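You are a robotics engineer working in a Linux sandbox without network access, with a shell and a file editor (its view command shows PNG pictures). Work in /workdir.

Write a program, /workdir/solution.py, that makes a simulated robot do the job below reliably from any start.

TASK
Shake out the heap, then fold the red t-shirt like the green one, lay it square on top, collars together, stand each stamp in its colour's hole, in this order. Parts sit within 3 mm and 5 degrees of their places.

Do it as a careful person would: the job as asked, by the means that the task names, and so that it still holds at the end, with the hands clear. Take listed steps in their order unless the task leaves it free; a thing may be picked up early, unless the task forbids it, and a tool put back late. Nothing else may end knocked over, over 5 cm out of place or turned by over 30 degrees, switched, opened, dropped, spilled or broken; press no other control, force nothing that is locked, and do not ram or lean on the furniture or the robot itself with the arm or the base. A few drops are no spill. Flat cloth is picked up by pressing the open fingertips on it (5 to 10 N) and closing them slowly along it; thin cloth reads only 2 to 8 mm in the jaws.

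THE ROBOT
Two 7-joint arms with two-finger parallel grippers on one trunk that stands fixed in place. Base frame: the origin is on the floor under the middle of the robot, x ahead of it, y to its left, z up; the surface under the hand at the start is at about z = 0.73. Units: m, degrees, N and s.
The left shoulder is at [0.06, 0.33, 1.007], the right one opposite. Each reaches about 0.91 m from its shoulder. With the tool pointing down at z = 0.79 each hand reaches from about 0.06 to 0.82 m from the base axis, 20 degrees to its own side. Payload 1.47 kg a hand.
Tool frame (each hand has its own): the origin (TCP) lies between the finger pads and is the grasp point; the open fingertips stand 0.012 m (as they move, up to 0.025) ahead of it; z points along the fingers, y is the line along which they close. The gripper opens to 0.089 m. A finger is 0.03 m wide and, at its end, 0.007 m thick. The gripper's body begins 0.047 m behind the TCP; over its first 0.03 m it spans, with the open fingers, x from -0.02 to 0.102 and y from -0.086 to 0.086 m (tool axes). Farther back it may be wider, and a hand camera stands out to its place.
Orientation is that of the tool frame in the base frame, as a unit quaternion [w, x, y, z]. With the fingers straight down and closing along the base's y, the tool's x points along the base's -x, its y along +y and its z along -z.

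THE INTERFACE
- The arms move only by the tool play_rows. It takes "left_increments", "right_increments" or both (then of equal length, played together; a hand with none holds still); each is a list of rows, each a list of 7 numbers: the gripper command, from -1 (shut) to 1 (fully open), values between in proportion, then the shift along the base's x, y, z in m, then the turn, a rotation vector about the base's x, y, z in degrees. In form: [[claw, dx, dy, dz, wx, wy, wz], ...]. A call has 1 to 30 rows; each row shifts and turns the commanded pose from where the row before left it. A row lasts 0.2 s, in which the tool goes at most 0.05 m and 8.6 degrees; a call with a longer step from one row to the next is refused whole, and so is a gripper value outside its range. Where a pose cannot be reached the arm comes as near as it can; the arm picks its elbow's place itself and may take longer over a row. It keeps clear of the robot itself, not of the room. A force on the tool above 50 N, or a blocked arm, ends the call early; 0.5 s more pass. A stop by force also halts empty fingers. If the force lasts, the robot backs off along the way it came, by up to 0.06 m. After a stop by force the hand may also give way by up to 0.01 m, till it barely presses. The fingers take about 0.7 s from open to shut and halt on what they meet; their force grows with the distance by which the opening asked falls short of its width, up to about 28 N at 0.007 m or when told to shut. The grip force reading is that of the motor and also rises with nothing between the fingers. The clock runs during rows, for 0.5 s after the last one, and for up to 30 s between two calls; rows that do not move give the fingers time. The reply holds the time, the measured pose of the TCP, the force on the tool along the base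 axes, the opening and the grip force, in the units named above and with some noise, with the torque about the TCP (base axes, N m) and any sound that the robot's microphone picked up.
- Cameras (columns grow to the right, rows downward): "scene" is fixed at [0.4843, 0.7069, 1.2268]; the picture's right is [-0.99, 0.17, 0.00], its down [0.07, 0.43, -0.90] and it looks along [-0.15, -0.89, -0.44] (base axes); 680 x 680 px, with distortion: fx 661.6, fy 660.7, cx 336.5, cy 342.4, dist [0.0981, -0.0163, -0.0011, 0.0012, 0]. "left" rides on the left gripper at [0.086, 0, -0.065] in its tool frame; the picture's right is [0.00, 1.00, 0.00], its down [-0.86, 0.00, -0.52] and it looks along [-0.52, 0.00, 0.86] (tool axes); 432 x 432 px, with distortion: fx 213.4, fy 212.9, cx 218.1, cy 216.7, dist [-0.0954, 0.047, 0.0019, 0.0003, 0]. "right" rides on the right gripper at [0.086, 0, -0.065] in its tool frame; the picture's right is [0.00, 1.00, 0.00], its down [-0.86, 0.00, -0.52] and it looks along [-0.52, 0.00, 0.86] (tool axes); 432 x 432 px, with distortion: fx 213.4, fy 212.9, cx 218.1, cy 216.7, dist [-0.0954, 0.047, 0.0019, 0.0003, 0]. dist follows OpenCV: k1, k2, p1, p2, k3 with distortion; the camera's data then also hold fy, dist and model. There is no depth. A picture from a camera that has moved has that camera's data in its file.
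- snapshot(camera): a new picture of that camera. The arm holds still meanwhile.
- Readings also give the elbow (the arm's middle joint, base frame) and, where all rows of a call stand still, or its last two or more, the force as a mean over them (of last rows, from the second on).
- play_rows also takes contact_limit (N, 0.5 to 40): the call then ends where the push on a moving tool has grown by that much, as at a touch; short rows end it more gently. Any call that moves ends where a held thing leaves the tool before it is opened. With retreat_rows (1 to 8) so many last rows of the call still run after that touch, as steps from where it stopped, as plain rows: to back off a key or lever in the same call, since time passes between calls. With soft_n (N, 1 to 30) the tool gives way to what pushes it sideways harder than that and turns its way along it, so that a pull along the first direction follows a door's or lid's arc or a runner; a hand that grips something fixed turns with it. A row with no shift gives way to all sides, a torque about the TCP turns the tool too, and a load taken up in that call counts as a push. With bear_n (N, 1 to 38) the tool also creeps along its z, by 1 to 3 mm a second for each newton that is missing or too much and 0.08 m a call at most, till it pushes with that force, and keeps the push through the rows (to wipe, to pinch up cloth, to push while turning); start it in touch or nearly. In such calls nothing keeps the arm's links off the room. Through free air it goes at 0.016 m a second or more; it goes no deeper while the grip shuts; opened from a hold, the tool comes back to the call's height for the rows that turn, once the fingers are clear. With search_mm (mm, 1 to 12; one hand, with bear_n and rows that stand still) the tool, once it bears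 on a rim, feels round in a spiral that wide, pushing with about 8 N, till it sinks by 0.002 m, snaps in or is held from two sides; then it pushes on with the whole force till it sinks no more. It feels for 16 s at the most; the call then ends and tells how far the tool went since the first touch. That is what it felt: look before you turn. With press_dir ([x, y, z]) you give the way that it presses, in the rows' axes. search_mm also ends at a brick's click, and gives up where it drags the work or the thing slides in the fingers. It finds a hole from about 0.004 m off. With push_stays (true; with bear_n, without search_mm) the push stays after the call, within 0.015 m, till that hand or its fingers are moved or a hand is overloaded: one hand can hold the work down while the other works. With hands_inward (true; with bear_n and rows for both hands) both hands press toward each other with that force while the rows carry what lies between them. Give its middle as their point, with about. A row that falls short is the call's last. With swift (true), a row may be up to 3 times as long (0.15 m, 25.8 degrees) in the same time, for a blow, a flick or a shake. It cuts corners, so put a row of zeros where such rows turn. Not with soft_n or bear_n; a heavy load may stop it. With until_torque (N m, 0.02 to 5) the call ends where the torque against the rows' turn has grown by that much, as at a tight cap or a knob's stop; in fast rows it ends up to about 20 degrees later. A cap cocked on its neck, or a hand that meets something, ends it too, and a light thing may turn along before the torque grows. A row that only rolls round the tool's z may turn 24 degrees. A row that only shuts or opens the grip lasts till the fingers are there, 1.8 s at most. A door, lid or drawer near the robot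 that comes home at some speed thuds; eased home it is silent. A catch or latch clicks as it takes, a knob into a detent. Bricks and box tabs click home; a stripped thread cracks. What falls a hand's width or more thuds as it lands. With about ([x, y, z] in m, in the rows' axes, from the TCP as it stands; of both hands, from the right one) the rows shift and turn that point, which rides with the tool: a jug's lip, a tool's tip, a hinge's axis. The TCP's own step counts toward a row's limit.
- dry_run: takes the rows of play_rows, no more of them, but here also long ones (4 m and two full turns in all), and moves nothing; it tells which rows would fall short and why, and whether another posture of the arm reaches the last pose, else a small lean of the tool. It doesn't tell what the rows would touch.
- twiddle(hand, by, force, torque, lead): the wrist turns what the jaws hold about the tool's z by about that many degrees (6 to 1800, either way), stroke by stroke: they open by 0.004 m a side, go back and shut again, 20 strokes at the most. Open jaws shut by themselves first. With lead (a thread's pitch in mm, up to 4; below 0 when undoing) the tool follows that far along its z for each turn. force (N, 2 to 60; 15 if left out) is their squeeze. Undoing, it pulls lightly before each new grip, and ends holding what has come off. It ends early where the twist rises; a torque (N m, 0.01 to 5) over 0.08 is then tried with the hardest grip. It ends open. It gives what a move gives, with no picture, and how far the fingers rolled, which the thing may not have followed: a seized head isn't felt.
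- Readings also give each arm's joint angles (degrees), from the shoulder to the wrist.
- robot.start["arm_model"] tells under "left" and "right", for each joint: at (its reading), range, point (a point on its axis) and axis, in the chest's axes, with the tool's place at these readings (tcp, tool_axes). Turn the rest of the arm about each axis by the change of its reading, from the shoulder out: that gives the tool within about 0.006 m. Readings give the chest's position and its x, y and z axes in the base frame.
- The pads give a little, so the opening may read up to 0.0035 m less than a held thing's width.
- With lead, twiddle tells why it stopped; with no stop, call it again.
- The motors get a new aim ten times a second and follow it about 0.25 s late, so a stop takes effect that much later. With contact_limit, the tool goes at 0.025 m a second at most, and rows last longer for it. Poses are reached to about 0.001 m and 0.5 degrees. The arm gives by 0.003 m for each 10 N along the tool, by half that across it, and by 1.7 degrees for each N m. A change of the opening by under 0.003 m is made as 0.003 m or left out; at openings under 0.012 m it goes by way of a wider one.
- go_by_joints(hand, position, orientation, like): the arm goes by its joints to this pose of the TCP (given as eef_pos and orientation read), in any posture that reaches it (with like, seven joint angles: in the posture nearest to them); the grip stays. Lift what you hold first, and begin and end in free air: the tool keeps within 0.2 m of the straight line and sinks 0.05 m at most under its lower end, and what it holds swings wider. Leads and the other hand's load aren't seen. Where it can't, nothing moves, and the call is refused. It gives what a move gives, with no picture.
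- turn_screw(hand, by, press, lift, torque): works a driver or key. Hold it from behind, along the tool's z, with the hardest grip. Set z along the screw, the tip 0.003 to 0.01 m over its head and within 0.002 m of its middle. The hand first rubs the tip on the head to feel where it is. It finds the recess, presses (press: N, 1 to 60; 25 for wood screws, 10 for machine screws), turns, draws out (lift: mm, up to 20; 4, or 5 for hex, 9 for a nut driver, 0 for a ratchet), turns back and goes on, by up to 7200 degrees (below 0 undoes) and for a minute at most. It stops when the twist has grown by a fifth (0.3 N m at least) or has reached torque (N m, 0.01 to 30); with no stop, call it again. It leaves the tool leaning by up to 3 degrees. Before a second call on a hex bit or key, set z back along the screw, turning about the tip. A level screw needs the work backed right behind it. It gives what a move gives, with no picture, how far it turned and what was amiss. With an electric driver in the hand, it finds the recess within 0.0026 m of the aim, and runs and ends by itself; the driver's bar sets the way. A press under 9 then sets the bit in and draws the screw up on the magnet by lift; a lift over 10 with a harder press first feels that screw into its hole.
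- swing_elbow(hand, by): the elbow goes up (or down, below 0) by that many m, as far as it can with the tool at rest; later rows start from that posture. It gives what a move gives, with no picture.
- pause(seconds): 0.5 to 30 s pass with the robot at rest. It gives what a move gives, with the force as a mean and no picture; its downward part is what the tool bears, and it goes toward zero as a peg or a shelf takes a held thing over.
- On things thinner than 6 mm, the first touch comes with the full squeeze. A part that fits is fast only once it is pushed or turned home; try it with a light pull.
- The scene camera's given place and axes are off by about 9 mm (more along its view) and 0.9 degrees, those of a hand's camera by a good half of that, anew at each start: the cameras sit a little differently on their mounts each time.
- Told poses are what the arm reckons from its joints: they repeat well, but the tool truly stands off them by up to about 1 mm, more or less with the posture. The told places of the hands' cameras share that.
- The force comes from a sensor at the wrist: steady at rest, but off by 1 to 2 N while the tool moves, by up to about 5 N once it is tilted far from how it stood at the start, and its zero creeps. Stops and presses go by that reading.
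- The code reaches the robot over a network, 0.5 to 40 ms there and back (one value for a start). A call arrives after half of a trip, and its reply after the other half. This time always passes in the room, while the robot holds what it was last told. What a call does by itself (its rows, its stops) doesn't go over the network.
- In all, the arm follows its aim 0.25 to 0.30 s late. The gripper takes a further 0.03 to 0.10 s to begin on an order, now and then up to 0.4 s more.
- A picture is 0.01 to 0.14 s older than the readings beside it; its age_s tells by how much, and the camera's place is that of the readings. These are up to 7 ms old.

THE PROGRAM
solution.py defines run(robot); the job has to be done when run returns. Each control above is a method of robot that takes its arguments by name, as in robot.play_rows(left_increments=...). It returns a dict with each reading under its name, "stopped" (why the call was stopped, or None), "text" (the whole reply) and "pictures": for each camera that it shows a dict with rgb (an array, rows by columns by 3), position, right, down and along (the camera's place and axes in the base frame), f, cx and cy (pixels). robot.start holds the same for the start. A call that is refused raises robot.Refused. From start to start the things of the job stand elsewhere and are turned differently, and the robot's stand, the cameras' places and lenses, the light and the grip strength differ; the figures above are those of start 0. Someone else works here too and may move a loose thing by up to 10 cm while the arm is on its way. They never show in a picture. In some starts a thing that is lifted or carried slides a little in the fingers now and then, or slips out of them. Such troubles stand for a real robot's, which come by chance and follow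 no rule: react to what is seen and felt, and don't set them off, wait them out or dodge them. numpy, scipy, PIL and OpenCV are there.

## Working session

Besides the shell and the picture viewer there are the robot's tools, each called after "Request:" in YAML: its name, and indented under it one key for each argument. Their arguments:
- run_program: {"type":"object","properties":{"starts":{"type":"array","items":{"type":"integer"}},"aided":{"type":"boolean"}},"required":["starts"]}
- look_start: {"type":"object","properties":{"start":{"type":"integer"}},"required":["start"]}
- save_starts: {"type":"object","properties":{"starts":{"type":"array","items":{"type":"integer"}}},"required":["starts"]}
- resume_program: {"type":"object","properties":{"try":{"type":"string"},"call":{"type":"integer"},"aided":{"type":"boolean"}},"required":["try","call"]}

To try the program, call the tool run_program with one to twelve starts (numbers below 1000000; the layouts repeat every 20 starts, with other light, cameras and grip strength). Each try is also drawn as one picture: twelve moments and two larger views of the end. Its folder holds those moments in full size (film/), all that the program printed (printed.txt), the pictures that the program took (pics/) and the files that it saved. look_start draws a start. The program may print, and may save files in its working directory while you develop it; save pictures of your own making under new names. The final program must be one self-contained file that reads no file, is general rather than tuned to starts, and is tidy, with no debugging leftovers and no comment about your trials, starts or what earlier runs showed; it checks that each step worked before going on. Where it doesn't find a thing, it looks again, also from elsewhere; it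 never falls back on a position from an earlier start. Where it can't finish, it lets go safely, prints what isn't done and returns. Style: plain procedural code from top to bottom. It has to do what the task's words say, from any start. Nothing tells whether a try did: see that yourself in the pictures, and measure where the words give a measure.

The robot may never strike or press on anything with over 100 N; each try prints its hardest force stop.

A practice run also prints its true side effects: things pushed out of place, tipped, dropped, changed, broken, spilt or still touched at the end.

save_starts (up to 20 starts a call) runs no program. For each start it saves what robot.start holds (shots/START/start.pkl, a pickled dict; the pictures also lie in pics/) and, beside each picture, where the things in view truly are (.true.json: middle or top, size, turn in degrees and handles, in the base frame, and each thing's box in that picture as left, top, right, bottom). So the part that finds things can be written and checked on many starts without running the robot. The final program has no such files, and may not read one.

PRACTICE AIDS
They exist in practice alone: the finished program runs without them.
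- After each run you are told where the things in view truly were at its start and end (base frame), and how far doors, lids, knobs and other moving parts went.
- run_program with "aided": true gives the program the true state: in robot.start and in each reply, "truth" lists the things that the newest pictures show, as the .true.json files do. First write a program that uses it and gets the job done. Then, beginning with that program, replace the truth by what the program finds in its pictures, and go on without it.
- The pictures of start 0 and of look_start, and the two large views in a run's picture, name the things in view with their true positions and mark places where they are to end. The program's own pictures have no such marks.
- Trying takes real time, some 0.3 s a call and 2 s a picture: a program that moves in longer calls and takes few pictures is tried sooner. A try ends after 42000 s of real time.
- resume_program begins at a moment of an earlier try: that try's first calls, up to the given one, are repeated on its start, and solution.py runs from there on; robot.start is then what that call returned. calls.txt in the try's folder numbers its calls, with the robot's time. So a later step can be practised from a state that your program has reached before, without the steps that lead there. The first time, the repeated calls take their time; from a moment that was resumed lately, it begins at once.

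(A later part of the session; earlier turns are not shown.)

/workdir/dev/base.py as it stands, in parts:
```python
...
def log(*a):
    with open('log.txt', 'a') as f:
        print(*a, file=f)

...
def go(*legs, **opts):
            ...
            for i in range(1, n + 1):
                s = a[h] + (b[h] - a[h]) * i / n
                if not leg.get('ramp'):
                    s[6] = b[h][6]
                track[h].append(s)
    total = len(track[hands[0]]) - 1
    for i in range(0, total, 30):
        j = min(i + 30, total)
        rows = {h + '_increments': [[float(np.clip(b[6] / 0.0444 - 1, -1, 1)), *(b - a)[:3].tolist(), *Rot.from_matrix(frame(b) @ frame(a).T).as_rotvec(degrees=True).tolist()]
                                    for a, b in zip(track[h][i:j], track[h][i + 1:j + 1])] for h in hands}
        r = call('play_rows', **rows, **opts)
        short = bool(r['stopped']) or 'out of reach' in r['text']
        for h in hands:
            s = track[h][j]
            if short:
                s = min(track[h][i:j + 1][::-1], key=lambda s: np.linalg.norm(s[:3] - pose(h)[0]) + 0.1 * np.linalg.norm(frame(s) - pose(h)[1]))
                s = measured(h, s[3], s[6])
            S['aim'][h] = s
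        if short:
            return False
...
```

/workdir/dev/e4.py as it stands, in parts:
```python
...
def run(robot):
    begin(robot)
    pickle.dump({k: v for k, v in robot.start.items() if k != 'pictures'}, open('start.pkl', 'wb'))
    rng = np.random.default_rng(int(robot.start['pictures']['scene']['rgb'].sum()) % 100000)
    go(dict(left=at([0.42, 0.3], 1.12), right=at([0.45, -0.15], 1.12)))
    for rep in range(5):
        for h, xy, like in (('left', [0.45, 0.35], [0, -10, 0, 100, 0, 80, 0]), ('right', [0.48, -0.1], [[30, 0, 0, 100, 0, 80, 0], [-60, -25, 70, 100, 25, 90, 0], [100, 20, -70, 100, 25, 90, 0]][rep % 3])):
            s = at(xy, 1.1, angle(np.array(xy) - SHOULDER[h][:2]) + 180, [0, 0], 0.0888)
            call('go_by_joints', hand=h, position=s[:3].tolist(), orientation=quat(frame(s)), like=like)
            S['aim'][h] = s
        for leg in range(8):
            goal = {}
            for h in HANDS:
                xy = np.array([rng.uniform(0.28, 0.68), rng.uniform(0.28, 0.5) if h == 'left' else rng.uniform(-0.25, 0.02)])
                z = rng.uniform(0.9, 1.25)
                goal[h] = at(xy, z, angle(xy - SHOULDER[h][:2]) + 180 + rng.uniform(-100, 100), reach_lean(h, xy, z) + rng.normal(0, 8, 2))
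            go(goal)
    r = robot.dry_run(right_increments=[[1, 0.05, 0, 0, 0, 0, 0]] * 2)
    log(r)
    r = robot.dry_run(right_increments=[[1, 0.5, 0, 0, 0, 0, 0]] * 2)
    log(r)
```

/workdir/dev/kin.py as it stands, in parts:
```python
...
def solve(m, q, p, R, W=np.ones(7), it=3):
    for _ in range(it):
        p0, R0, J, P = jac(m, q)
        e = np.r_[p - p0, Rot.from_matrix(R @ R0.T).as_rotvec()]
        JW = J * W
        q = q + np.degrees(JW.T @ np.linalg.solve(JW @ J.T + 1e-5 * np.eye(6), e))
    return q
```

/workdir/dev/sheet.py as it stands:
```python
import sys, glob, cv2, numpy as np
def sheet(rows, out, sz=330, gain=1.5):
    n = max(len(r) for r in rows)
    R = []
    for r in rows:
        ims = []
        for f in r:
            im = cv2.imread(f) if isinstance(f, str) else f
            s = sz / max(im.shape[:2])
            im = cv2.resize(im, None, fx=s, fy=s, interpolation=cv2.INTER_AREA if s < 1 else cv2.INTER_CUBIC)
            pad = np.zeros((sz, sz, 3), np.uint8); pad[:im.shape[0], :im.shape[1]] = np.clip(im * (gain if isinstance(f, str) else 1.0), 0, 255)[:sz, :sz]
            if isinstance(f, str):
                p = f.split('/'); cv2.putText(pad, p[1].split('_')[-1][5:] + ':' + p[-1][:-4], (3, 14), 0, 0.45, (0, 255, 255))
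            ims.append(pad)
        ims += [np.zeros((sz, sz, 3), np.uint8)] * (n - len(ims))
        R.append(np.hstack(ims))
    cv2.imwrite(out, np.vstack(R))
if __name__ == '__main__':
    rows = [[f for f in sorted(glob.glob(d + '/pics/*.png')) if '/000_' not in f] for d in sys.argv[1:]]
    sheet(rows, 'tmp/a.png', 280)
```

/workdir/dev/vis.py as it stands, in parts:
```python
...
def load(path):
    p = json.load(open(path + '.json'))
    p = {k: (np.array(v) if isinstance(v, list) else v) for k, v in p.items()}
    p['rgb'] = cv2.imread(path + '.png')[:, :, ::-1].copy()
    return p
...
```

View /workdir/start0/pics/000_scene.png

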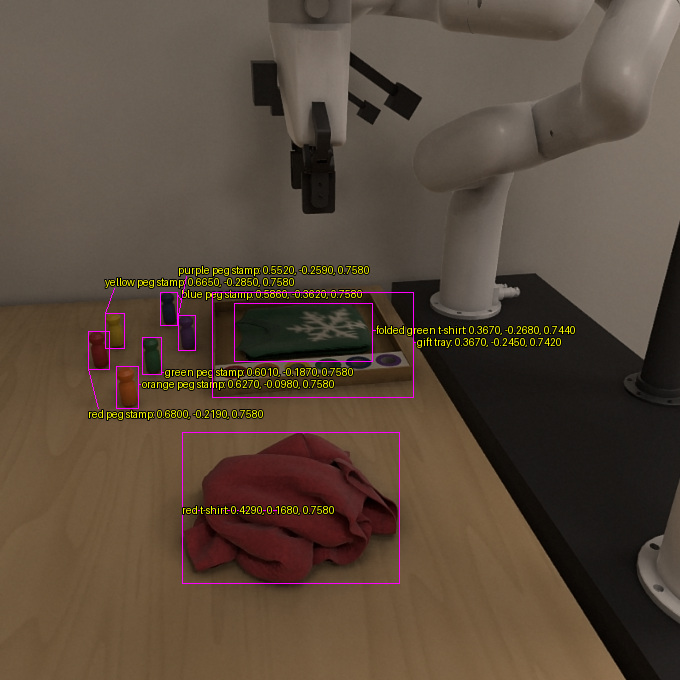

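```bash
cd /workdir; ls runs/005_start0 runs/005_start0/film; cat shots/0/pics/000_scene.true.json | head -150; PER=2 python3 dev/show.py 'rope|laid' 170 runs/005_start0 runs/005_start1 runs/005_start2 runs/005_start4 runs/005_start6 runs/005_start11 runs/005_start13 runs/005_start15 runs/005_start16 runs/005_start17
```

```text
runs/005_start0:
calls.txt
film
film.png
log.txt
pics
printed.txt
solution.py

runs/005_start0/film:
00_0s.png
01_11s.png
02_19s.png
03_34s.png
04_39s.png
05_48s.png
06_54s.png
07_66s.png
08_71s.png
09_81s.png
10_88s.png
11_98s.png
{"time_s": 0.0, "things": [{"name": "red t-shirt", "centre": [0.429, 0.168, 0.758], "corners": [[0.328, 0.217, 0.741], [0.348, 0.072, 0.737], [0.523, 0.135, 0.768], [0.53, 0.232, 0.742]], "top_z": 0.803, "own_corners": [[0.465, 0.223, 0.732], [0.373, 0.222, 0.732], [0.338, 0.201, 0.731], [0.52, 0.186, 0.731]], "lies_open": 0.2, "neck": [0.379, 0.08, 0.732], "box": [182, 432, 399, 583]}, {"name": "red peg stamp", "centre": [0.68, -0.219, 0.758], "size": [0.022, 0.022, 0.056], "yaw": -70.0, "tilt": 0, "foot_top_z": [0.73, 0.786], "box": [88, 331, 109, 369]}, {"name": "orange peg stamp", "centre": [0.627, -0.098, 0.758], "size": [0.022, 0.022, 0.056], "yaw": -68.0, "tilt": 0, "foot_top_z": [0.73, 0.786], "box": [116, 366, 138, 408]}, {"name": "yellow peg stamp", "centre": [0.665, -0.285, 0.758], "size": [0.022, 0.022, 0.056], "yaw": -101.0, "tilt": 0, "foot_top_z": [0.73, 0.786], "box": [105, 313, 124, 348]}, {"name": "green peg stamp", "centre": [0.601, -0.187, 0.758], "size": [0.022, 0.022, 0.056], "yaw": -107.0, "tilt": 0, "foot_top_z": [0.73, 0.786], "box": [142, 337, 161, 374]}, {"name": "blue peg stamp", "centre": [0.586, -0.362, 0.758], "size": [0.022, 0.022, 0.056], "yaw": -116.0, "tilt": 0, "foot_top_z": [0.73,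 0.786], "box": [160, 292, 177, 325]}, {"name": "purple peg stamp", "centre": [0.552, -0.259, 0.758], "size": [0.022, 0.022, 0.056], "yaw": -94.0, "tilt": 0, "foot_top_z": [0.73, 0.786], "box": [178, 315, 195, 350]}, {"name": "folded green t-shirt", "centre": [0.367, -0.268, 0.744], "size": [0.189, 0.229, 0.021], "yaw": -91.0, "tilt": 0, "foot_top_z": [0.734, 0.755], "box": [234, 303, 372, 361]}, {"name": "gift tray", "centre": [0.367, -0.245, 0.742], "size": [0.29, 0.29, 0.024], "yaw": -90.0, "tilt": 0, "foot_top_z": [0.73, 0.754], "box": [212, 292, 413, 397]}]}
```

View /workdir/tmp/a.png

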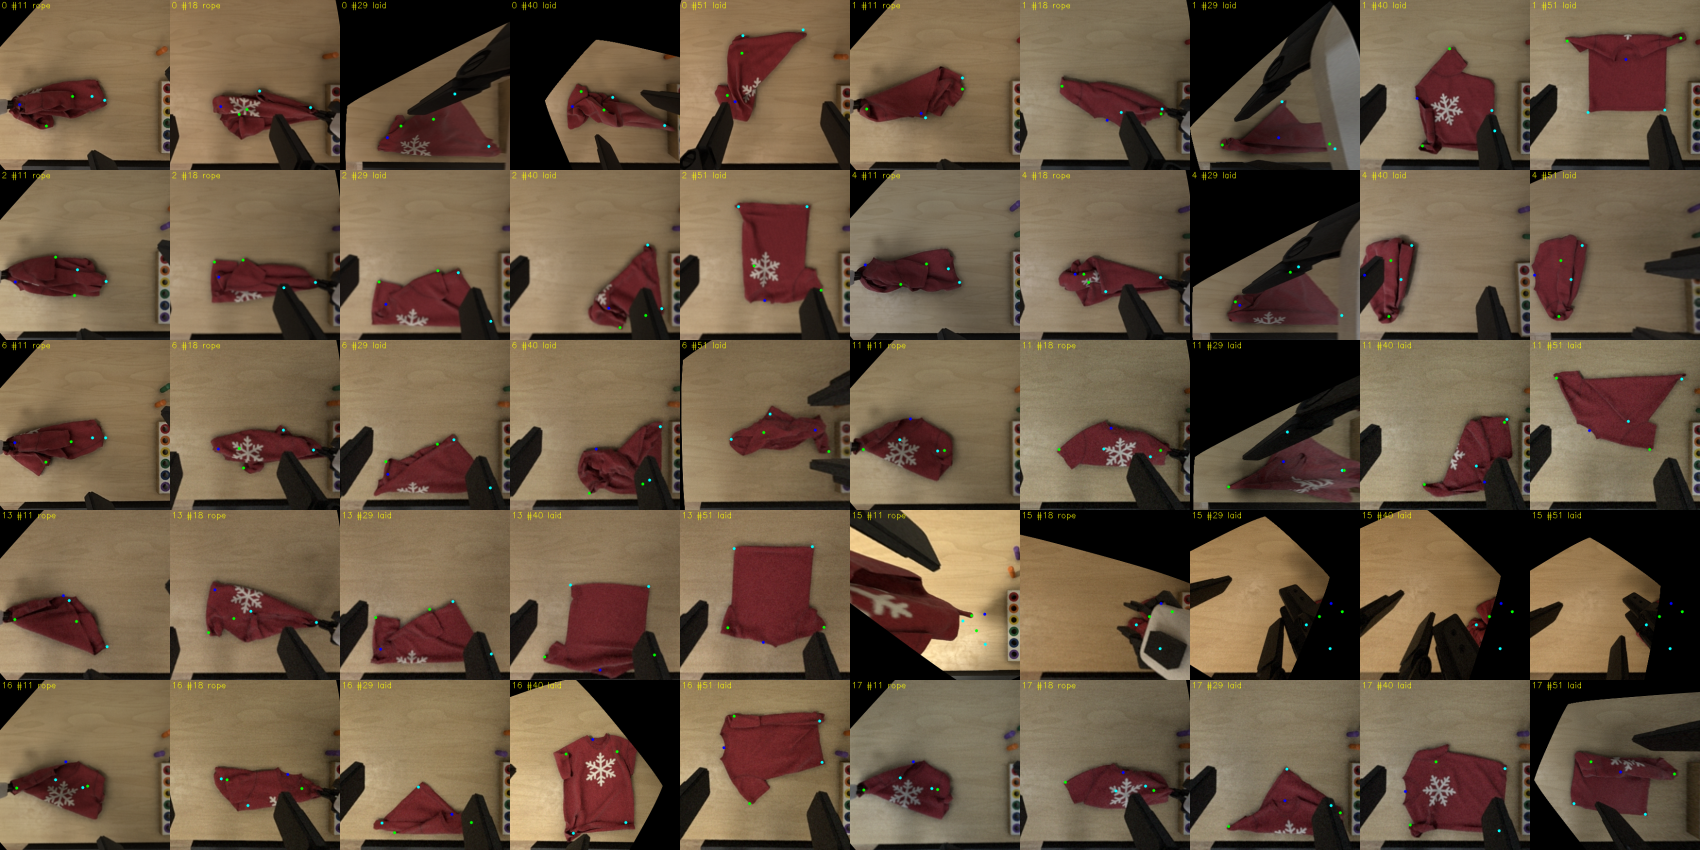

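```bash
cd /workdir; python3 -c "
import pickle, numpy as np, json
np.set_printoptions(precision=3, suppress=True, linewidth=200)
s=pickle.load(open('shots/0/start.pkl','rb'))
print([k for k in s])
for h in ('left','right'):
    m=s['arm_model'][h]
    for k,v in m.items(): print(h,k,np.array(v).tolist() if k!='x' else '')
print({k:(v if k!='rgb' else v.shape) for k,v in s['pictures']['left'].items()})
for k in range(20):
    s=pickle.load(open(f'shots/{k}/start.pkl','rb'))
    print(k, np.round(s['left_joint angles']).astype(int), np.round(s['right_joint angles']).astype(int), np.array(s['right_elbow']), np.array(s['right_eef_pos']), np.array(s['left_eef_pos']), s['chest position'])
"; ls runs/005_start3/pics runs/004_start3/pics | grep png | wc -l; cat dev/sheet.py; cat dev/ids.py | cut -c1-300
```

```text
['stopped', 'text', 't', 'left_eef_pos', 'left_orientation', 'left_force', 'left_moment', 'left_width', 'left_finger_force', 'left_joint angles', 'left_elbow', 'right_eef_pos', 'right_orientation', 'right_force', 'right_moment', 'right_width', 'right_finger_force', 'right_joint angles', 'right_elbow', 'chest position', 'chest axes', 'pictures', 'arm_model']
left at [35.3, -8.86, 5.02, 111.52, 0.95, 77.18, -139.95]
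left range [[-175.0, 175.0], [-116.0, 118.0], [-175.0, 175.0], [-3.0, 181.0], [-175.0, 175.0], [-95.0, 178.0], [-175.0, 175.0]]
left point [[0.06, 0.33, 0.0], [0.06, 0.33, 0.0], [0.0232, 0.3561, 0.2895], [0.0627, 0.3225, 0.2976], [0.3307, 0.0956, 0.2979], [0.3307, 0.0956, 0.2979], [0.3888, 0.0463, 0.2011]]
left axis [[0.0, 0.0, -1.0], [0.5779, 0.8161, 0.0], [0.1257, -0.089, -0.9881], [0.6462, 0.7631, 0.0135], [-0.7464, 0.6282, 0.2198], [0.6434, 0.7655, -0.0027], [0.0001, 0.0035, 1.0]]
left slides [False, False, False, False, False, False, False]
left tcp [0.3888, 0.0458, 0.0513]
left tool_axes [[-1.0, -0.0001, 0.0001], [-0.0001, 1.0, -0.0035], [-0.0001, -0.0035, -1.0]]
right at [-66.91, -65.85, 46.04, 140.95, 41.29, 94.75, 139.95]
right range [[-175.0, 175.0], [-116.0, 118.0], [-175.0, 175.0], [-3.0, 181.0], [-175.0, 175.0], [-95.0, 178.0], [-175.0, 175.0]]
right point [[0.06, -0.33, 0.0], [0.06, -0.33, 0.0], [-0.0449, -0.0841, 0.1199], [-0.0043, -0.083, 0.1531], [0.2869, -0.2594, 0.2391], [0.2869, -0.2594, 0.2391], [0.3452, -0.3079, 0.142]]
right axis [[0.0, 0.0, 1.0], [0.9199, 0.3922, 0.0], [-0.3579, 0.8394, 0.4091], [0.5231, 0.5432, -0.6568], [0.7652, -0.6386, 0.0813], [0.6406, 0.7678, 0.0012], [-0.0004, 0.0018, -1.0]]
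right slides [False, False, False, False, False, False, False]
right tcp [0.3452, -0.3077, -0.0078]
right tool_axes [[-1.0, -0.0037, 0.0004], [-0.0037, 1.0, 0.0018], [-0.0004, 0.0018, -1.0]]
{'position': array([0.302, 0.046, 1.124]), 'right': array([-0.002,  1.   , -0.002]), 'down': array([0.856, 0.002, 0.517]), 'along': array([ 0.517, -0.001, -0.856]), 'f': 213.4, 'cx': 218.1, 'cy': 216.7, 'fy': 212.9, 'dist': array([-0.095,  0.047,  0.002,  0.   ,  0.   ]), 'model': 'radial', 'age_s': 0.045, 'rgb': (432, 432, 3)}
0 [  35   -9    5  112    1   77 -140] [-67 -66  46 141  41  95 140] [-0.004 -0.083  1.16 ] [ 0.345 -0.307  0.999] [0.389 0.046 1.058] [0.0002, 0.0, 1.007]
1 [  36   -8    4  104    1   84 -140] [-68 -61  53 129  45  96 150] [ 0.008 -0.09   1.175] [ 0.392 -0.247  1.021] [0.389 0.043 1.097] [0.0001, -0.0001, 1.0071]
2 [  34  -10    6  110    1   80 -141] [-55 -38  38 123  22  89 157] [-0.    -0.189  1.262] [ 0.397 -0.329  1.083] [0.388 0.054 1.076] [-0.0001, -0.0, 1.007]
3 [  40  -12   -1  108    0   83 -141] [-67 -38  47 120  27  88 152] [ 0.037 -0.176  1.261] [ 0.425 -0.34   1.069] [0.386 0.068 1.095] [0.0001, 0.0, 1.0069]
4 [  28   -3    3  113    0   70 -149] [-64 -38  50 123  28  84 156] [ 0.03  -0.176  1.26 ] [ 0.433 -0.313  1.046] [0.453 0.091 1.01 ] [0.0001, 0.0002, 1.0072]
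5 [  33   -9    7  110    1   79 -140] [-61 -48  37 124  27  97 148] [-0.004 -0.147  1.233] [ 0.361 -0.331  1.096] [0.389 0.048 1.07 ] [-0.0, -0.0, 1.007]
6 [  33   -8    8  108    1   80 -140] [-60 -25  45 118  18  81 159] [ 0.046 -0.231  1.288] [ 0.452 -0.364  1.058] [0.39  0.041 1.073] [-0.0001, -0.0001, 1.0071]
7 [  27    2    8  108    0   69 -145] [  20  -25   -4  121   -2   84 -163] [-0.011 -0.361  1.294] [ 0.396 -0.24   1.088] [0.46  0.051 1.001] [-0.0001, 0.0, 1.0069]
8 [   6    6   25  107   -3   68 -148] [-64 -36  50 120  27  86 158] [ 0.031 -0.18   1.263] [ 0.435 -0.31   1.059] [0.496 0.082 0.989] [-0.0001, 0.0001, 1.0069]
9 [  29    2    5  107    0   71 -145] [-61 -22  41 119  15  79 155] [ 0.053 -0.247  1.293] [ 0.447 -0.411  1.054] [0.46  0.053 1.016] [0.0002, 0.0, 1.0071]
10 [  29   -1    4  105    0   76 -147] [  20  -26   -5  125   -2   81 -164] [-0.017 -0.363  1.293] [ 0.393 -0.245  1.071] [0.457 0.071 1.044] [0.0, -0.0, 1.007]
11 [  40   -9    0  105    0   84 -140] [-61 -40  44 130  27  81 152] [ 0.016 -0.174  1.257] [ 0.406 -0.346  1.026] [0.388 0.05  1.096] [0.0001, 0.0001, 1.007]
12 [  42   -7    0  103    0   84 -138] [-56 -24  44 130  18  70 159] [ 0.041 -0.238  1.289] [ 0.444 -0.367  0.992] [0.39  0.036 1.097] [0.0, 0.0001, 1.0071]
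13 [  44   19    3   85   -1   76 -133] [-54 -19  17 114   6  84 141] [ 0.045 -0.282  1.3  ] [ 0.38  -0.543  1.096] [ 0.455 -0.086  1.01 ] [-0.0, -0.0001, 1.0069]
14 [  26    6   12   88   -1   86 -142] [-59 -34  39 121  21  87 153] [ 0.022 -0.201  1.273] [ 0.411 -0.366  1.081] [0.462 0.021 1.097] [0.0, -0.0001, 1.007]
15 [  44   -9  -16  118   -3   70 -150] [  20  -23   -3  120   -1   83 -162] [-0.003 -0.356  1.297] [ 0.404 -0.228  1.085] [0.444 0.132 1.015] [-0.0, 0.0, 1.007]
16 [  27   -5    3  114    0   71 -150] [-50 -34  41 124  22  84 163] [-0.    -0.206  1.271] [ 0.414 -0.302  1.058] [0.451 0.103 1.021] [0.0, -0.0001, 1.0072]
17 [  25    7   15  102   -2   71 -140] [-55 -43  31 125  20  93 149] [-0.013 -0.178  1.252] [ 0.357 -0.366  1.096] [0.463 0.011 1.005] [0.0001, -0.0002, 1.0071]
18 [  35   -6    6  102    1   84 -139] [-55 -49  42 126  30  93 158] [-0.024 -0.152  1.23 ] [ 0.374 -0.273  1.07 ] [0.39  0.032 1.098] [0.0001, -0.0001, 1.007]
19 [  40  -12   -1  110    0   82 -141] [-54 -47  41 123  29  95 159] [-0.021 -0.158  1.236] [ 0.377 -0.269  1.086] [0.385 0.073 1.089] [0.0001, 0.0001, 1.007]
23
import sys, glob, cv2, numpy as np
def sheet(rows, out, sz=330, gain=1.5):
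    n = max(len(r) for r in rows)
    R = []
    for r in rows:
        ims = []
        for f in r:
            im = cv2.imread(f) if isinstance(f, str) else f
            s = sz / max(im.shape[:2])
            im = cv2.resize(im, None, fx=s, fy=s, interpolation=cv2.INTER_AREA if s < 1 else cv2.INTER_CUBIC)
            pad = np.zeros((sz, sz, 3), np.uint8); pad[:im.shape[0], :im.shape[1]] = np.clip(im * (gain if isinstance(f, str) else 1.0), 0, 255)[:sz, :sz]
            if isinstance(f, str):
                p = f.split('/'); cv2.putText(pad, p[1].split('_')[-1][5:] + ':' + p[-1][:-4], (3, 14), 0, 0.45, (0, 255, 255))
            ims.append(pad)
        ims += [np.zeros((sz, sz, 3), np.uint8)] * (n - len(ims))
        R.append(np.hstack(ims))
    cv2.imwrite(out, np.vstack(R))
if __name__ == '__main__':
    rows = [[f for f in sorted(glob.glob(d + '/pics/*.png')) if '/000_' not in f] for d in sys.argv[1:]]
    sheet(rows, 'tmp/a.png', 280)
IDS = {0: [0.3886, 0.0458, 1.0585, 0.3454, -0.3074, 0.9993], 1: [0.389, 0.043, 1.0975, 0.3915, -0.2467, 1.0209], 2: [0.3879, 0.0538, 1.0764, 0.3965, -0.3292, 1.0828], 3: [0.3856, 0.0679, 1.095, 0.4252, -0.3401, 1.0687], 4: [0.4532, 0.0911, 1.0097, 0.4329, -0.3128, 1.0463], 5: [0.3885, 0.0482, 1.0696
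def which(robot):
    v = np.array(list(robot.start['left_eef_pos']) + list(robot.start['right_eef_pos']))
    return min(IDS, key=lambda k: np.linalg.norm(v - IDS[k]))
```

```bash
cd /workdir; python3 -c "
import sys,glob; sys.path.insert(0,'dev')
from vis import *
from sheet import sheet
fs=sorted(glob.glob('runs/005_start3/pics/*right.png'))
ims=[np.clip(cv2.imread(f)*1.6,0,255).astype(np.uint8) for f in fs]
print(fs)
sheet([ims[1:5],ims[5:9]],'tmp/a.png',432)
"
```

```text
['runs/005_start3/pics/000_right.png', 'runs/005_start3/pics/025_right.png', 'runs/005_start3/pics/027_right.png', 'runs/005_start3/pics/030_right.png', 'runs/005_start3/pics/032_right.png', 'runs/005_start3/pics/035_right.png', 'runs/005_start3/pics/037_right.png', 'runs/005_start3/pics/039_right.png', 'runs/005_start3/pics/041_right.png', 'runs/005_start3/pics/044_right.png']
```

View /workdir/tmp/a.png

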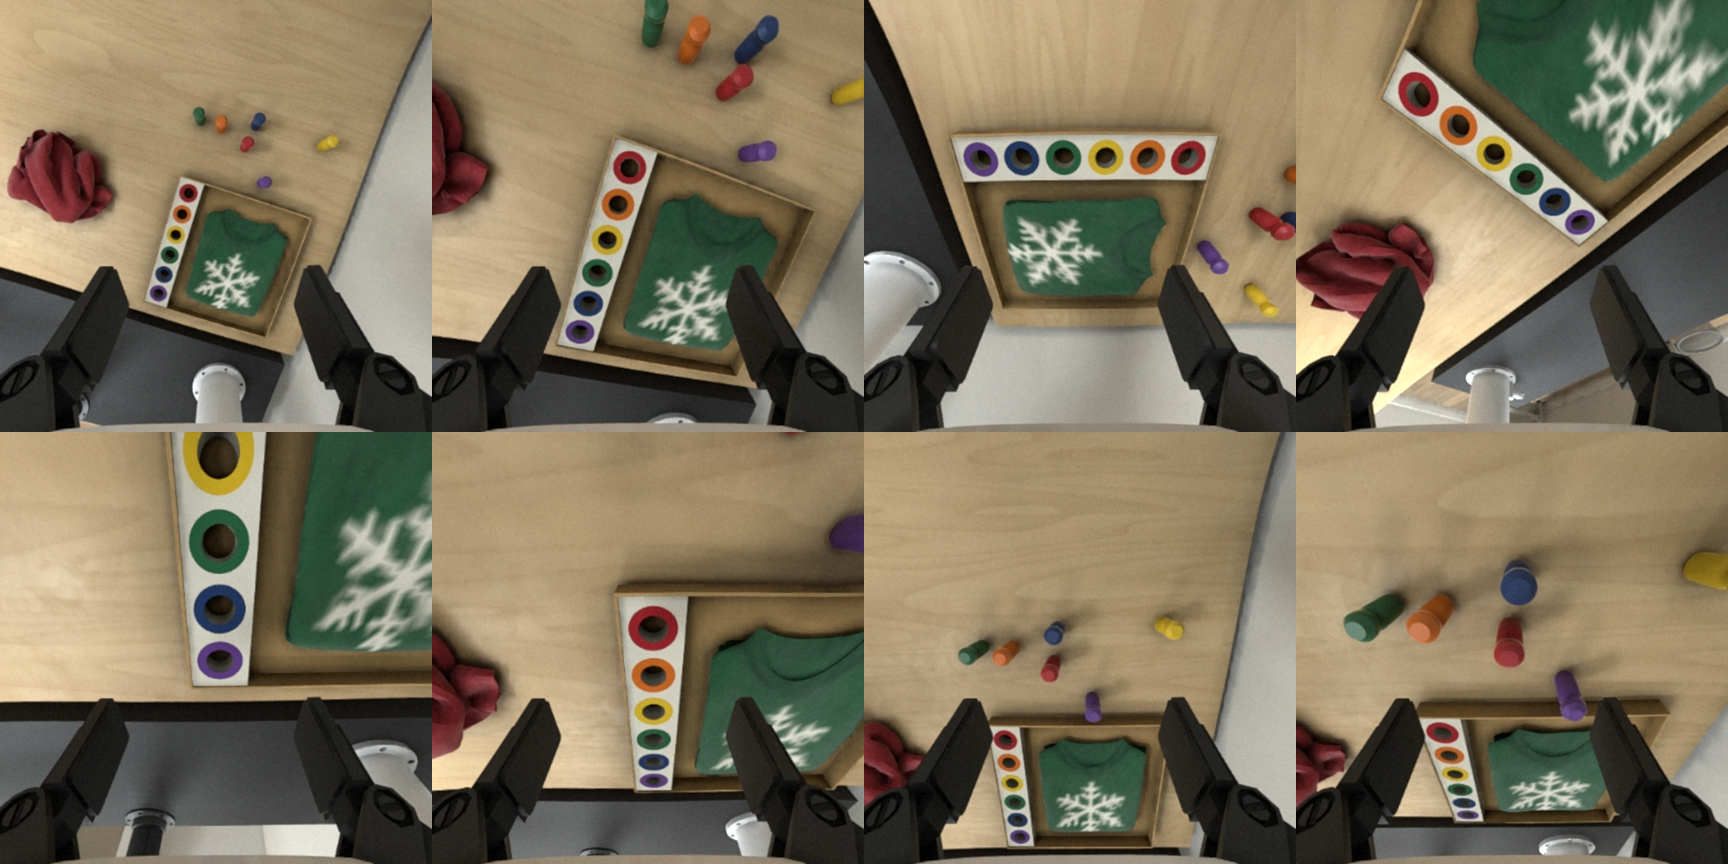

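```bash
mkdir -p /workdir/src && cd /workdir && cat > src/a_head.py <<'EOF'
"""Shake out a t-shirt, fold it, lay it on the folded one and stand the stamps in their holes.

A hand's state is (x, y, z, yaw, lean x, lean y, opening): the hand's camera looks toward
`yaw`, the fingers close across that direction and point `lean` degrees off straight down.
"""
import time

import cv2
import numpy as np
from scipy.ndimage import map_coordinates
from scipy.optimize import least_squares, linear_sum_assignment
from scipy.spatial.transform import Rotation

HANDS = ('left', 'right')
DOWN = np.diag([-1.0, 1.0, -1.0])
TABLE = 0.73
WIDE = 0.0888
HOME = {'left': (0.44, 0.40, 1.10), 'right': (0.48, -0.20, 1.10)}

STRIP_Z = TABLE + 0.024
RING_RADIUS = 0.020
RING_PITCH = 0.047
HUES = {'red': 352, 'orange': 24, 'yellow': 50, 'green': 150, 'blue': 220, 'purple': 272}

state = {}


def unit(v):
    return np.asarray(v, float) / max(np.linalg.norm(v), 1e-9)


def length(v):
    return np.linalg.norm(v, axis=-1)


def angle(v):
    return float(np.degrees(np.arctan2(v[1], v[0])))


def heading(degrees):
    return np.stack([np.cos(np.radians(degrees)), np.sin(np.radians(degrees))], -1)


def wrap(degrees):
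    return (degrees + 180) % 360 - 180


EOF
cat > src/b_motion.py <<'EOF'
# ---------------------------------------------------------------- moving

def at(xy=None, z=None, yaw=None, lean=None, width=None):
    """A hand's state; what is left out stays as it was."""
    s = np.full(7, np.nan)
    for place, value in ((slice(0, 2), xy), (2, z), (3, yaw), (slice(4, 6), lean), (6, width)):
        if value is not None:
            s[place] = value
    return s


def filled(first, *changes):
    """The states that follow from a first one by a series of changes."""
    states = [first]
    for change in changes:
        states.append(np.where(np.isnan(change), states[-1], change))
    return np.array(states)


def frame(s):
    lean = Rotation.from_rotvec(s[..., [5, 4, 4]] * [1, -1, 0], degrees=True)
    return (lean * Rotation.from_rotvec(s[..., 3:4] * [0, 0, 1], degrees=True)).as_matrix() @ DOWN


def reading(hand, name):
    return np.array(state['reply'][hand + '_' + name], float)


def tool_axes(hand):
    return Rotation.from_quat(np.roll(reading(hand, 'orientation'), -1)).as_matrix()


def measured(hand, near):
    """The state that the hand reads, with the opening and the nearest yaw of `near`."""
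    axes = tool_axes(hand)
    lean = unit(axes[:2, 2]) * np.degrees(np.arccos(np.clip(-axes[2, 2], -1, 1)))
    level = Rotation.from_rotvec([-lean[1], lean[0], 0], degrees=True).apply(axes[:, 0])
    return np.array([*reading(hand, 'eef_pos'), near[3] + wrap(angle(-level) - near[3]), *lean, near[6]])


def call(name, **arguments):
    state['reply'] = getattr(state['robot'], name)(**arguments)
    return state['reply']


def go(*legs, **options):
    """Moves along straight legs, each {hand: state}; tells whether the end was reached.

    A leg may also give its least number of `rows`, or the longest `step` of a row.
    """
    hands = [h for h in HANDS if any(h in leg for leg in legs)]
    track = {h: [state['aim'][h]] for h in hands}
    for leg in legs:
        ends = {h: filled(track[h][-1], leg.get(h, at())) for h in hands}
        step = leg.get('step', 0.048)
        need = max(max(length((b - a)[:3]) / step, length((b - a)[3:6]) / (160 * max(step, 0.048))) for a, b in ends.values())
        rows = max(leg.get('rows', 1), int(np.ceil(need)))
        for h, (a, b) in ends.items():
            track[h] += list(np.linspace(a, b, rows + 1)[1:])
    for first in range(0, len(track[hands[0]]) - 1, 30):
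        part = {h: np.array(track[h][first:first + 31]) for h in hands}
        rows = {}
        for h, s in part.items():
            turns = Rotation.from_matrix(frame(s[1:]) @ frame(s[:-1]).transpose(0, 2, 1)).as_rotvec(degrees=True)
            rows[h + '_increments'] = np.c_[np.clip(2 * s[1:, 6] / WIDE - 1, -1, 1), np.diff(s[:, :3], axis=0), turns].tolist()
        reply = call('play_rows', **rows, **options)
        short = bool(reply['stopped']) or 'out of reach' in reply['text']
        for h, s in part.items():
            nearest = s[np.argmin(length(s[:, :3] - reading(h, 'eef_pos')))]
            state['aim'][h] = measured(h, nearest) if short else s[-1]
        if short:
            return False
    return True


def shoulder(hand):
    return np.array(state['model'][hand]['point'][0]) + state['chest']


def reach_lean(hand, xy, z):
    """The least lean away from the shoulder at which the arm reaches a place with ease."""
    away = np.asarray(xy) - shoulder(hand)[:2]
    leans = np.arange(60.0)
    cos, sin = heading(leans).T
    wrist = np.hypot(length(away) - 0.076 * cos - 0.247 * sin, z - shoulder(hand)[2] + 0.247 * cos - 0.076 * sin)
    return unit(away) * leans[np.argmin(np.maximum(wrist, 0.61))]


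# ---------------------------------------------------------------- choosing postures

TOOL_BALLS = np.array([[0, 0, -0.17], [0, 0, -0.10], [0, 0.045, -0.06], [0, -0.045, -0.06], [0.08, 0, -0.07], [0, 0, 0]])
BALL_RADII = np.array([0.07, 0.10, 0.09, 0.065, 0.06, 0.05, 0.045, 0.045, 0.03, 0.03, 0.03, 0.025])


def arm_pose(hand, joints):
    """For many sets of joint angles: the TCP, the tool's axes and each joint's point and axis."""
    model = state['model'][hand]
    axes, origin = np.tile(np.eye(3), (len(joints), 1, 1)), np.tile(state['chest'], (len(joints), 1))
    points, directions = [], []
    for point, axis, change in zip(np.array(model['point']), np.array(model['axis']), (joints - model['at']).T):
        points.append(axes @ point + origin)
        directions.append(axes @ axis)
        axes = axes @ Rotation.from_rotvec(np.outer(change, axis), degrees=True).as_matrix()
        origin = points[-1] - axes @ point
    return axes @ model['tcp'] + origin, axes @ np.array(model['tool_axes']).T, np.stack(points, 1), np.stack(directions, 1)


def step_toward(hand, joints, states):
    """One least-norm step of the joints toward the states, as the robot's own solver takes it."""
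    tcp, axes, points, directions = arm_pose(hand, joints)
    jacobian = np.concatenate([np.cross(directions, tcp[:, None] - points), directions], 2)
    error = np.c_[states[:, :3] - tcp, Rotation.from_matrix(frame(states) @ axes.transpose(0, 2, 1)).as_rotvec()]
    push = np.linalg.solve(jacobian.transpose(0, 2, 1) @ jacobian + 1e-4 * np.eye(6), error[..., None])
    return joints + np.clip(np.degrees(jacobian @ push)[..., 0], -30, 30)


def arm_balls(hand, joints):
    """Balls that cover the arm, and the room (m) left to the wall, the post and the arm's limits."""
    tcp, axes, points, _ = arm_pose(hand, joints)
    top, elbow, wrist = points[:, 1], points[:, 3], points[:, 5]
    links = np.stack([(top + elbow) / 2, elbow, (2 * elbow + wrist) / 3, (elbow + 2 * wrist) / 3, wrist, points[:, 6]], 1)
    balls = np.concatenate([links, tcp[:, None] + TOOL_BALLS @ axes.transpose(0, 2, 1)], 1)
    low, high = np.array(state['model'][hand]['range']).T
    return balls, np.min([(balls[..., 1] - BALL_RADII).min(1) - state['wall'],
                          (length(balls[..., :2]) - BALL_RADII).min(1),
                          0.002 * np.minimum(joints - low, high - joints).min(1),
                          0.655 - length(wrist - top)], 0)


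def rehearse(hand, ways):
    """Follows each way with the arm's model, from several postures at its first state.

    Gives for each trial: the way's number, the first posture, the balls along it and the least room.
    """
    swivels = np.array([-90, -60, -30, 0, 30, 60])
    number = np.repeat(np.arange(len(ways)), len(swivels))
    states = np.asarray(ways)[number]
    side = 1 if hand == 'right' else -1
    bearing = angle(states[0, 0, :2] - shoulder(hand)[:2])
    swivel = np.tile(swivels, len(ways))
    joints = np.tile([0.0, -15, 0, 110, 0, 85, 0], (len(states), 1))
    joints[:, 0], joints[:, 2] = side * bearing + swivel, -swivel
    joints[:, 6] = side * wrap(bearing + 180 - states[:, 0, 3])
    for _ in range(8):
        joints = step_toward(hand, joints, states[:, 0])
    first, now = joints, reading(hand, 'joint angles')
    room = np.min([arm_balls(hand, now + (first - now) * share)[1] + 0.1 * (1 - share) for share in (0.25, 0.5, 0.75, 1.0)], 0)
    track = []
    for a, b in zip(states.transpose(1, 0, 2), states.transpose(1, 0, 2)[1:]):
        for between in np.linspace(a, b, 5)[1:]:
            joints = step_toward(hand, step_toward(hand, joints, between), between)
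            balls, free = arm_balls(hand, joints)
            room = np.minimum(room, free - 5 * length(balls[:, -1] - between[:, :3]))
            track.append(balls)
    return number, first, np.stack(track, 1), room


def best_plan(ways, costs=None):
    """Of each hand's possible ways (rows of states, all equally long) the roomiest set.

    Gives its room and {hand: (way, first posture)}; a hand without ways keeps still.
    """
    trials = {}
    for h in HANDS:
        if h in ways:
            number, first, balls, room = rehearse(h, ways[h])
            worth = np.minimum(room, 0.03) + 0.05 * room - (np.asarray(costs[h])[number] if costs else 0)
            keep = np.argsort(-worth)[:16]
            trials[h] = number[keep], first[keep], balls[keep], room[keep], worth[keep]
        else:
            trials[h] = None, None, arm_balls(h, reading(h, 'joint angles')[None])[0][None], np.ones(1), np.zeros(1)
    left, right = trials['left'], trials['right']
    apart = length(left[2][:, None, :, :, None] - right[2][None, :, :, None]) - BALL_RADII - BALL_RADII[:, None]
    apart = apart.min((2, 3, 4))
    worth = left[4][:, None] + right[4] + np.minimum(apart, 0.03) + 0.05 * apart
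    picks = dict(zip(HANDS, np.unravel_index(np.argmax(worth), worth.shape)))
    room = min(apart[picks['left'], picks['right']], *(trials[h][3][picks[h]] for h in HANDS))
    return room, {h: (np.array(ways[h][trials[h][0][picks[h]]]), trials[h][1][picks[h]]) for h in ways}


def from_home(hand, *changes):
    """A way that begins at the hand's home, already turned to its first yaw."""
    return filled(at(HOME[hand][:2], HOME[hand][2], changes[0][3], (0, 0), state['aim'][hand][6]), *changes)


def take_posture(hand, s, joints):
    try:
        reply = call('go_by_joints', hand=hand, position=s[:3].tolist(), like=joints.tolist(),
                     orientation=np.roll(Rotation.from_matrix(frame(s)).as_quat(), 1).tolist())
    except state['robot'].Refused:
        return False
    s = np.r_[s[:6], state['aim'][hand][6]]
    state['aim'][hand] = measured(hand, s) if reply['stopped'] else s
    return not reply['stopped']


def begin_plan(plan):
    return all(take_posture(h, way[0], joints) for h, (way, joints) in plan.items())


def go_home(*hands):
    """Rises clear of the table, then goes home."""
    go({h: at(z=max(state['aim'][h][2], 0.90)) for h in hands},
       {h: at(HOME[h][:2], HOME[h][2], lean=(0, 0), width=WIDE) for h in hands})


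EOF
cat > src/c_see.py <<'EOF'
# ---------------------------------------------------------------- seeing

def snapshot(hand):
    picture = dict(state['robot'].snapshot(camera=hand)['pictures'][hand])
    picture['told'] = np.array(picture['position']), np.array([picture['right'], picture['down'], picture['along']])
    return corrected(picture, state['mount'][hand])


def corrected(picture, mount):
    """The picture with its camera put right by a shift (m) and a turn (rad) in the camera's axes."""
    place, axes = picture['told']
    return dict(picture, place=place + mount[:3] @ axes, axes=Rotation.from_rotvec(mount[3:]).as_matrix() @ axes)


def project(picture, xy, z):
    """The pixels (column, row) at which places show; far off the picture where they can't."""
    xy = np.asarray(xy, float)
    seen = (np.concatenate([xy, np.broadcast_to(z, xy.shape[:-1])[..., None]], -1) - picture['place']) @ picture['axes'].T
    depth = np.maximum(seen[..., 2], 1e-3)
    x, y = seen[..., 0] / depth, seen[..., 1] / depth
    k1, k2, p1, p2, k3 = picture['dist']
    r2 = x * x + y * y
    gain = 1 + r2 * (k1 + r2 * (k2 + r2 * k3))
    u = picture['cx'] + picture['f'] * (x * gain + 2 * p1 * x * y + p2 * (r2 + 2 * x * x))
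    v = picture['cy'] + picture['fy'] * (y * gain + p1 * (r2 + 2 * y * y) + 2 * p2 * x * y)
    return np.where((r2 < 3)[..., None], np.stack([u, v], -1), -1e4)


def unproject(picture, pixels, z):
    """The places at height z that pixels show."""
    lens = np.array([[picture['f'], 0, picture['cx']], [0, picture['fy'], picture['cy']], [0, 0, 1]])
    flat = cv2.undistortPoints(np.asarray(pixels, float).reshape(-1, 1, 2), lens, np.array(picture['dist'], float))[:, 0]
    rays = np.c_[flat, np.ones(len(flat))] @ picture['axes']
    return picture['place'][:2] + rays[:, :2] * (z - picture['place'][2]) / rays[:, 2:]


def colours_at(picture, xy, z):
    """The colours that a picture shows at a two-dimensional array of places."""
    pixels = project(picture, xy, z).astype(np.float32)
    return cv2.remap(picture['rgb'].astype(np.float32), pixels[..., 0], pixels[..., 1], cv2.INTER_LINEAR)


def grid(low, high, step):
    return np.stack(np.meshgrid(np.arange(low[0], high[0], step), np.arange(low[1], high[1], step), indexing='ij'), -1)


def hue_and_saturation(rgb, white):
    hsv = cv2.cvtColor((np.asarray(rgb).reshape(1, -1, 3) / white).astype(np.float32), cv2.COLOR_RGB2HSV)
    return hsv[..., 0].reshape(np.shape(rgb)[:-1]), hsv[..., 1].reshape(np.shape(rgb)[:-1])


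def ring_near(picture, guess):
    """The middle of the coloured ring that lies on white near a place, or None."""
    rays, radii = heading(np.arange(0, 360, 10)), np.arange(0.015, 0.0245, 0.00025)
    middle = np.array(guess, float)
    for _ in range(4):
        white = colours_at(picture, middle + rays[:, None] * radii[:, None], STRIP_Z).min(-1)
        rise = np.maximum(np.diff(cv2.GaussianBlur(white, (9, 1), 2), axis=1), 0)
        weight = np.maximum(rise - 0.5 * rise.max(1, keepdims=True), 0) + 1e-6
        edge = weight @ (radii[1:] - 0.000125) / weight.sum(1)
        good = rise.max(1) > 0.4 * np.median(rise.max(1))
        for _ in range(3):
            fit = np.linalg.lstsq(np.c_[rays, np.ones(len(rays))][good], edge[good], rcond=None)[0]
            off = np.abs(rays @ fit[:2] + fit[2] - edge)
            good = (off <= max(0.0006, np.median(off))) & (white.max(1) > 1.4 * white.min(1) + 3)
        middle += fit[:2]
    return middle if good.sum() >= 28 and abs(fit[2] - RING_RADIUS) < 0.0015 else None


def find_rings(picture, around, span):
    """The row of six rings near a place: {colour: middle} and the strip's white, or None."""
    step = 0.002
    places = grid(np.array(around) - span, np.array(around) + span, step)
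    white = np.log(colours_at(picture, places, STRIP_Z).min(-1) + 8)
    radius = length(grid((-0.024, -0.024), (0.025, 0.025), step))
    outer, inner = (np.abs(radius - RING_RADIUS - shift) < 0.0017 for shift in (0.0025, -0.003))
    score = cv2.filter2D(white, -1, outer / outer.sum() - inner / inner.sum())
    peaks = np.argwhere((score == cv2.dilate(score, np.ones((11, 11)))) & (score > 0.15))
    best, row = 0.15, None
    for a in peaks:
        for b in peaks[np.abs(length(peaks - a) * step / (5 * RING_PITCH) - 1) < 0.06]:
            cells = np.linspace(a, b, 6)
            weakest = map_coordinates(score, cells.T, order=1).min()
            if weakest > best:
                best, row = weakest, places[0, 0] + cells * step
    if row is None:
        return None
    white = np.median(colours_at(picture, (row[1:] + row[:-1])[None] / 2, STRIP_Z)[0], 0)
    tints = np.median(colours_at(picture, row[:, None] + 0.016 * heading(np.arange(0, 360, 20)), STRIP_Z), 1)
    hues = hue_and_saturation(tints, white)[0]
    order = linear_sum_assignment(wrap(hues - np.array(list(HUES.values()))[:, None]) ** 2)[1]
    return dict(zip(HUES, row[order])), white


EOF
cat > dev/off.py <<'EOF'
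"""Offline access to the program's functions and to saved pictures."""
import sys, glob, json, pickle, os
sys.path.insert(0, '/workdir/dev')
import numpy as np, cv2
np.set_printoptions(precision=4, suppress=True, linewidth=220)
def note(*a, **k): pass
for _f in sorted(glob.glob('/workdir/src/*.py')):
    exec(compile(open(_f).read(), _f, 'exec'))
from sheet import sheet
def load(path, mount=np.zeros(6)):
    path = path[:-4] if path.endswith('.png') else path
    p = json.load(open(path + '.json'))
    p = {k: (np.array(v) if isinstance(v, list) else v) for k, v in p.items()}
    p['rgb'] = cv2.imread(path + '.png')[:, :, ::-1].copy()
    p['told'] = p['position'], np.array([p['right'], p['down'], p['along']])
    return corrected(p, mount)
def bgr(rgb, gain=None):
    gain = gain or 130 / max(np.percentile(rgb.max(-1), 70), 1)
    return np.clip(rgb[..., ::-1] * gain, 0, 255).astype(np.uint8).copy()
EOF
python3 - <<'EOF'
import sys; sys.path.insert(0,'/workdir/dev')
from off import *
for f in sorted(glob.glob('runs/005_start3/pics/*right.png')):
    p=load(f); r=find_rings(p,(0.4,-0.2),0.35)
    if r is None: print(f,None); continue
    rings,w=r
    print(f[-13:],w,*[ring_near(p,v) for v in rings.values()])
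for k in range(20):
  for cam in ('left','right'):
    p=load(f'shots/{k}/pics/000_{cam}'); r=find_rings(p,(0.4,-0.2),0.35)
    if r is None: print(k,cam,None); continue
    rings,w=r
    row=np.array(list(rings.values()))
    tints = np.median(colours_at(p, row[:, None] + 0.016 * heading(np.arange(0, 360, 20)), STRIP_Z), 1)
    h,s=hue_and_saturation(tints,w)
    print(k,cam,w.round(),row[0],row[5],sum(ring_near(p,v) is not None for v in rings.values()),h.round(),s.round(2))
EOF
```

```text
000_right.png [119.5 120.  109. ] [ 0.4773 -0.1332] [ 0.4313 -0.1334] [ 0.3852 -0.1336] [ 0.3391 -0.134 ] [ 0.293  -0.1342] [ 0.2467 -0.1345]
025_right.png [126.1562 120.5938 110.25  ] [ 0.4786 -0.1237] [ 0.4325 -0.1241] [ 0.3862 -0.1246] [ 0.3401 -0.1249] [ 0.2939 -0.1252] [ 0.2478 -0.1255]
027_right.png [122.5    122.6016 112.7598] [ 0.4794 -0.1234] [ 0.4333 -0.1238] [ 0.3871 -0.1243] [ 0.3408 -0.1247] [ 0.2945 -0.125 ] [ 0.2482 -0.1255]
030_right.png [126.834  126.4277 116.    ] [ 0.4761 -0.1267] [ 0.4301 -0.1271] [ 0.384  -0.1276] [ 0.3378 -0.128 ] [ 0.2915 -0.1285] [ 0.245 -0.129]
032_right.png [132.2285 130.8496 120.5625] [ 0.4861 -0.125 ] [ 0.4398 -0.1252] [ 0.3935 -0.1256] [ 0.3473 -0.1259] [ 0.3012 -0.1262] [ 0.2551 -0.1265]
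035_right.png [14.0781 11.8652  9.4688] None None None None None None
037_right.png [128.0879 129.1758 119.5586] [ 0.482  -0.1244] [ 0.4357 -0.1247] [ 0.3895 -0.1251] [ 0.3431 -0.1254] [ 0.2967 -0.1257] [ 0.2504 -0.126 ]
039_right.png [124.3535 124.293  108.375 ] [ 0.48   -0.1251] [ 0.4337 -0.1255] [ 0.3875 -0.1259] [ 0.3412 -0.1261] [ 0.2951 -0.1265] [ 0.2488 -0.1269]
041_right.png [124.8848 120.6973 110.3652] [ 0.4796 -0.1242] [ 0.4331 -0.1245] [ 0.3866 -0.1248] [ 0.3398 -0.1251] [ 0.2933 -0.1255] [ 0.2465 -0.1259]/workdir/src/c_see.py:48: RuntimeWarning: invalid value encountered in divide
  hsv = cv2.cvtColor((np.asarray(rgb).reshape(1, -1, 3) / white).astype(np.float32), cv2.COLOR_RGB2HSV)
Traceback (most recent call last):
  File "<stdin>", line 4, in <module>
  File "/workdir/src/c_see.py", line 91, in find_rings
    order = linear_sum_assignment(wrap(hues - np.array(list(HUES.values()))[:, None]) ** 2)[1]
            ~~~~~~~~~~~~~~~~~~~~~^^^^^^^^^^^^^^^^^^^^^^^^^^^^^^^^^^^^^^^^^^^^^^^^^^^^^^^^^^
ValueError: matrix contains invalid numeric entries
```

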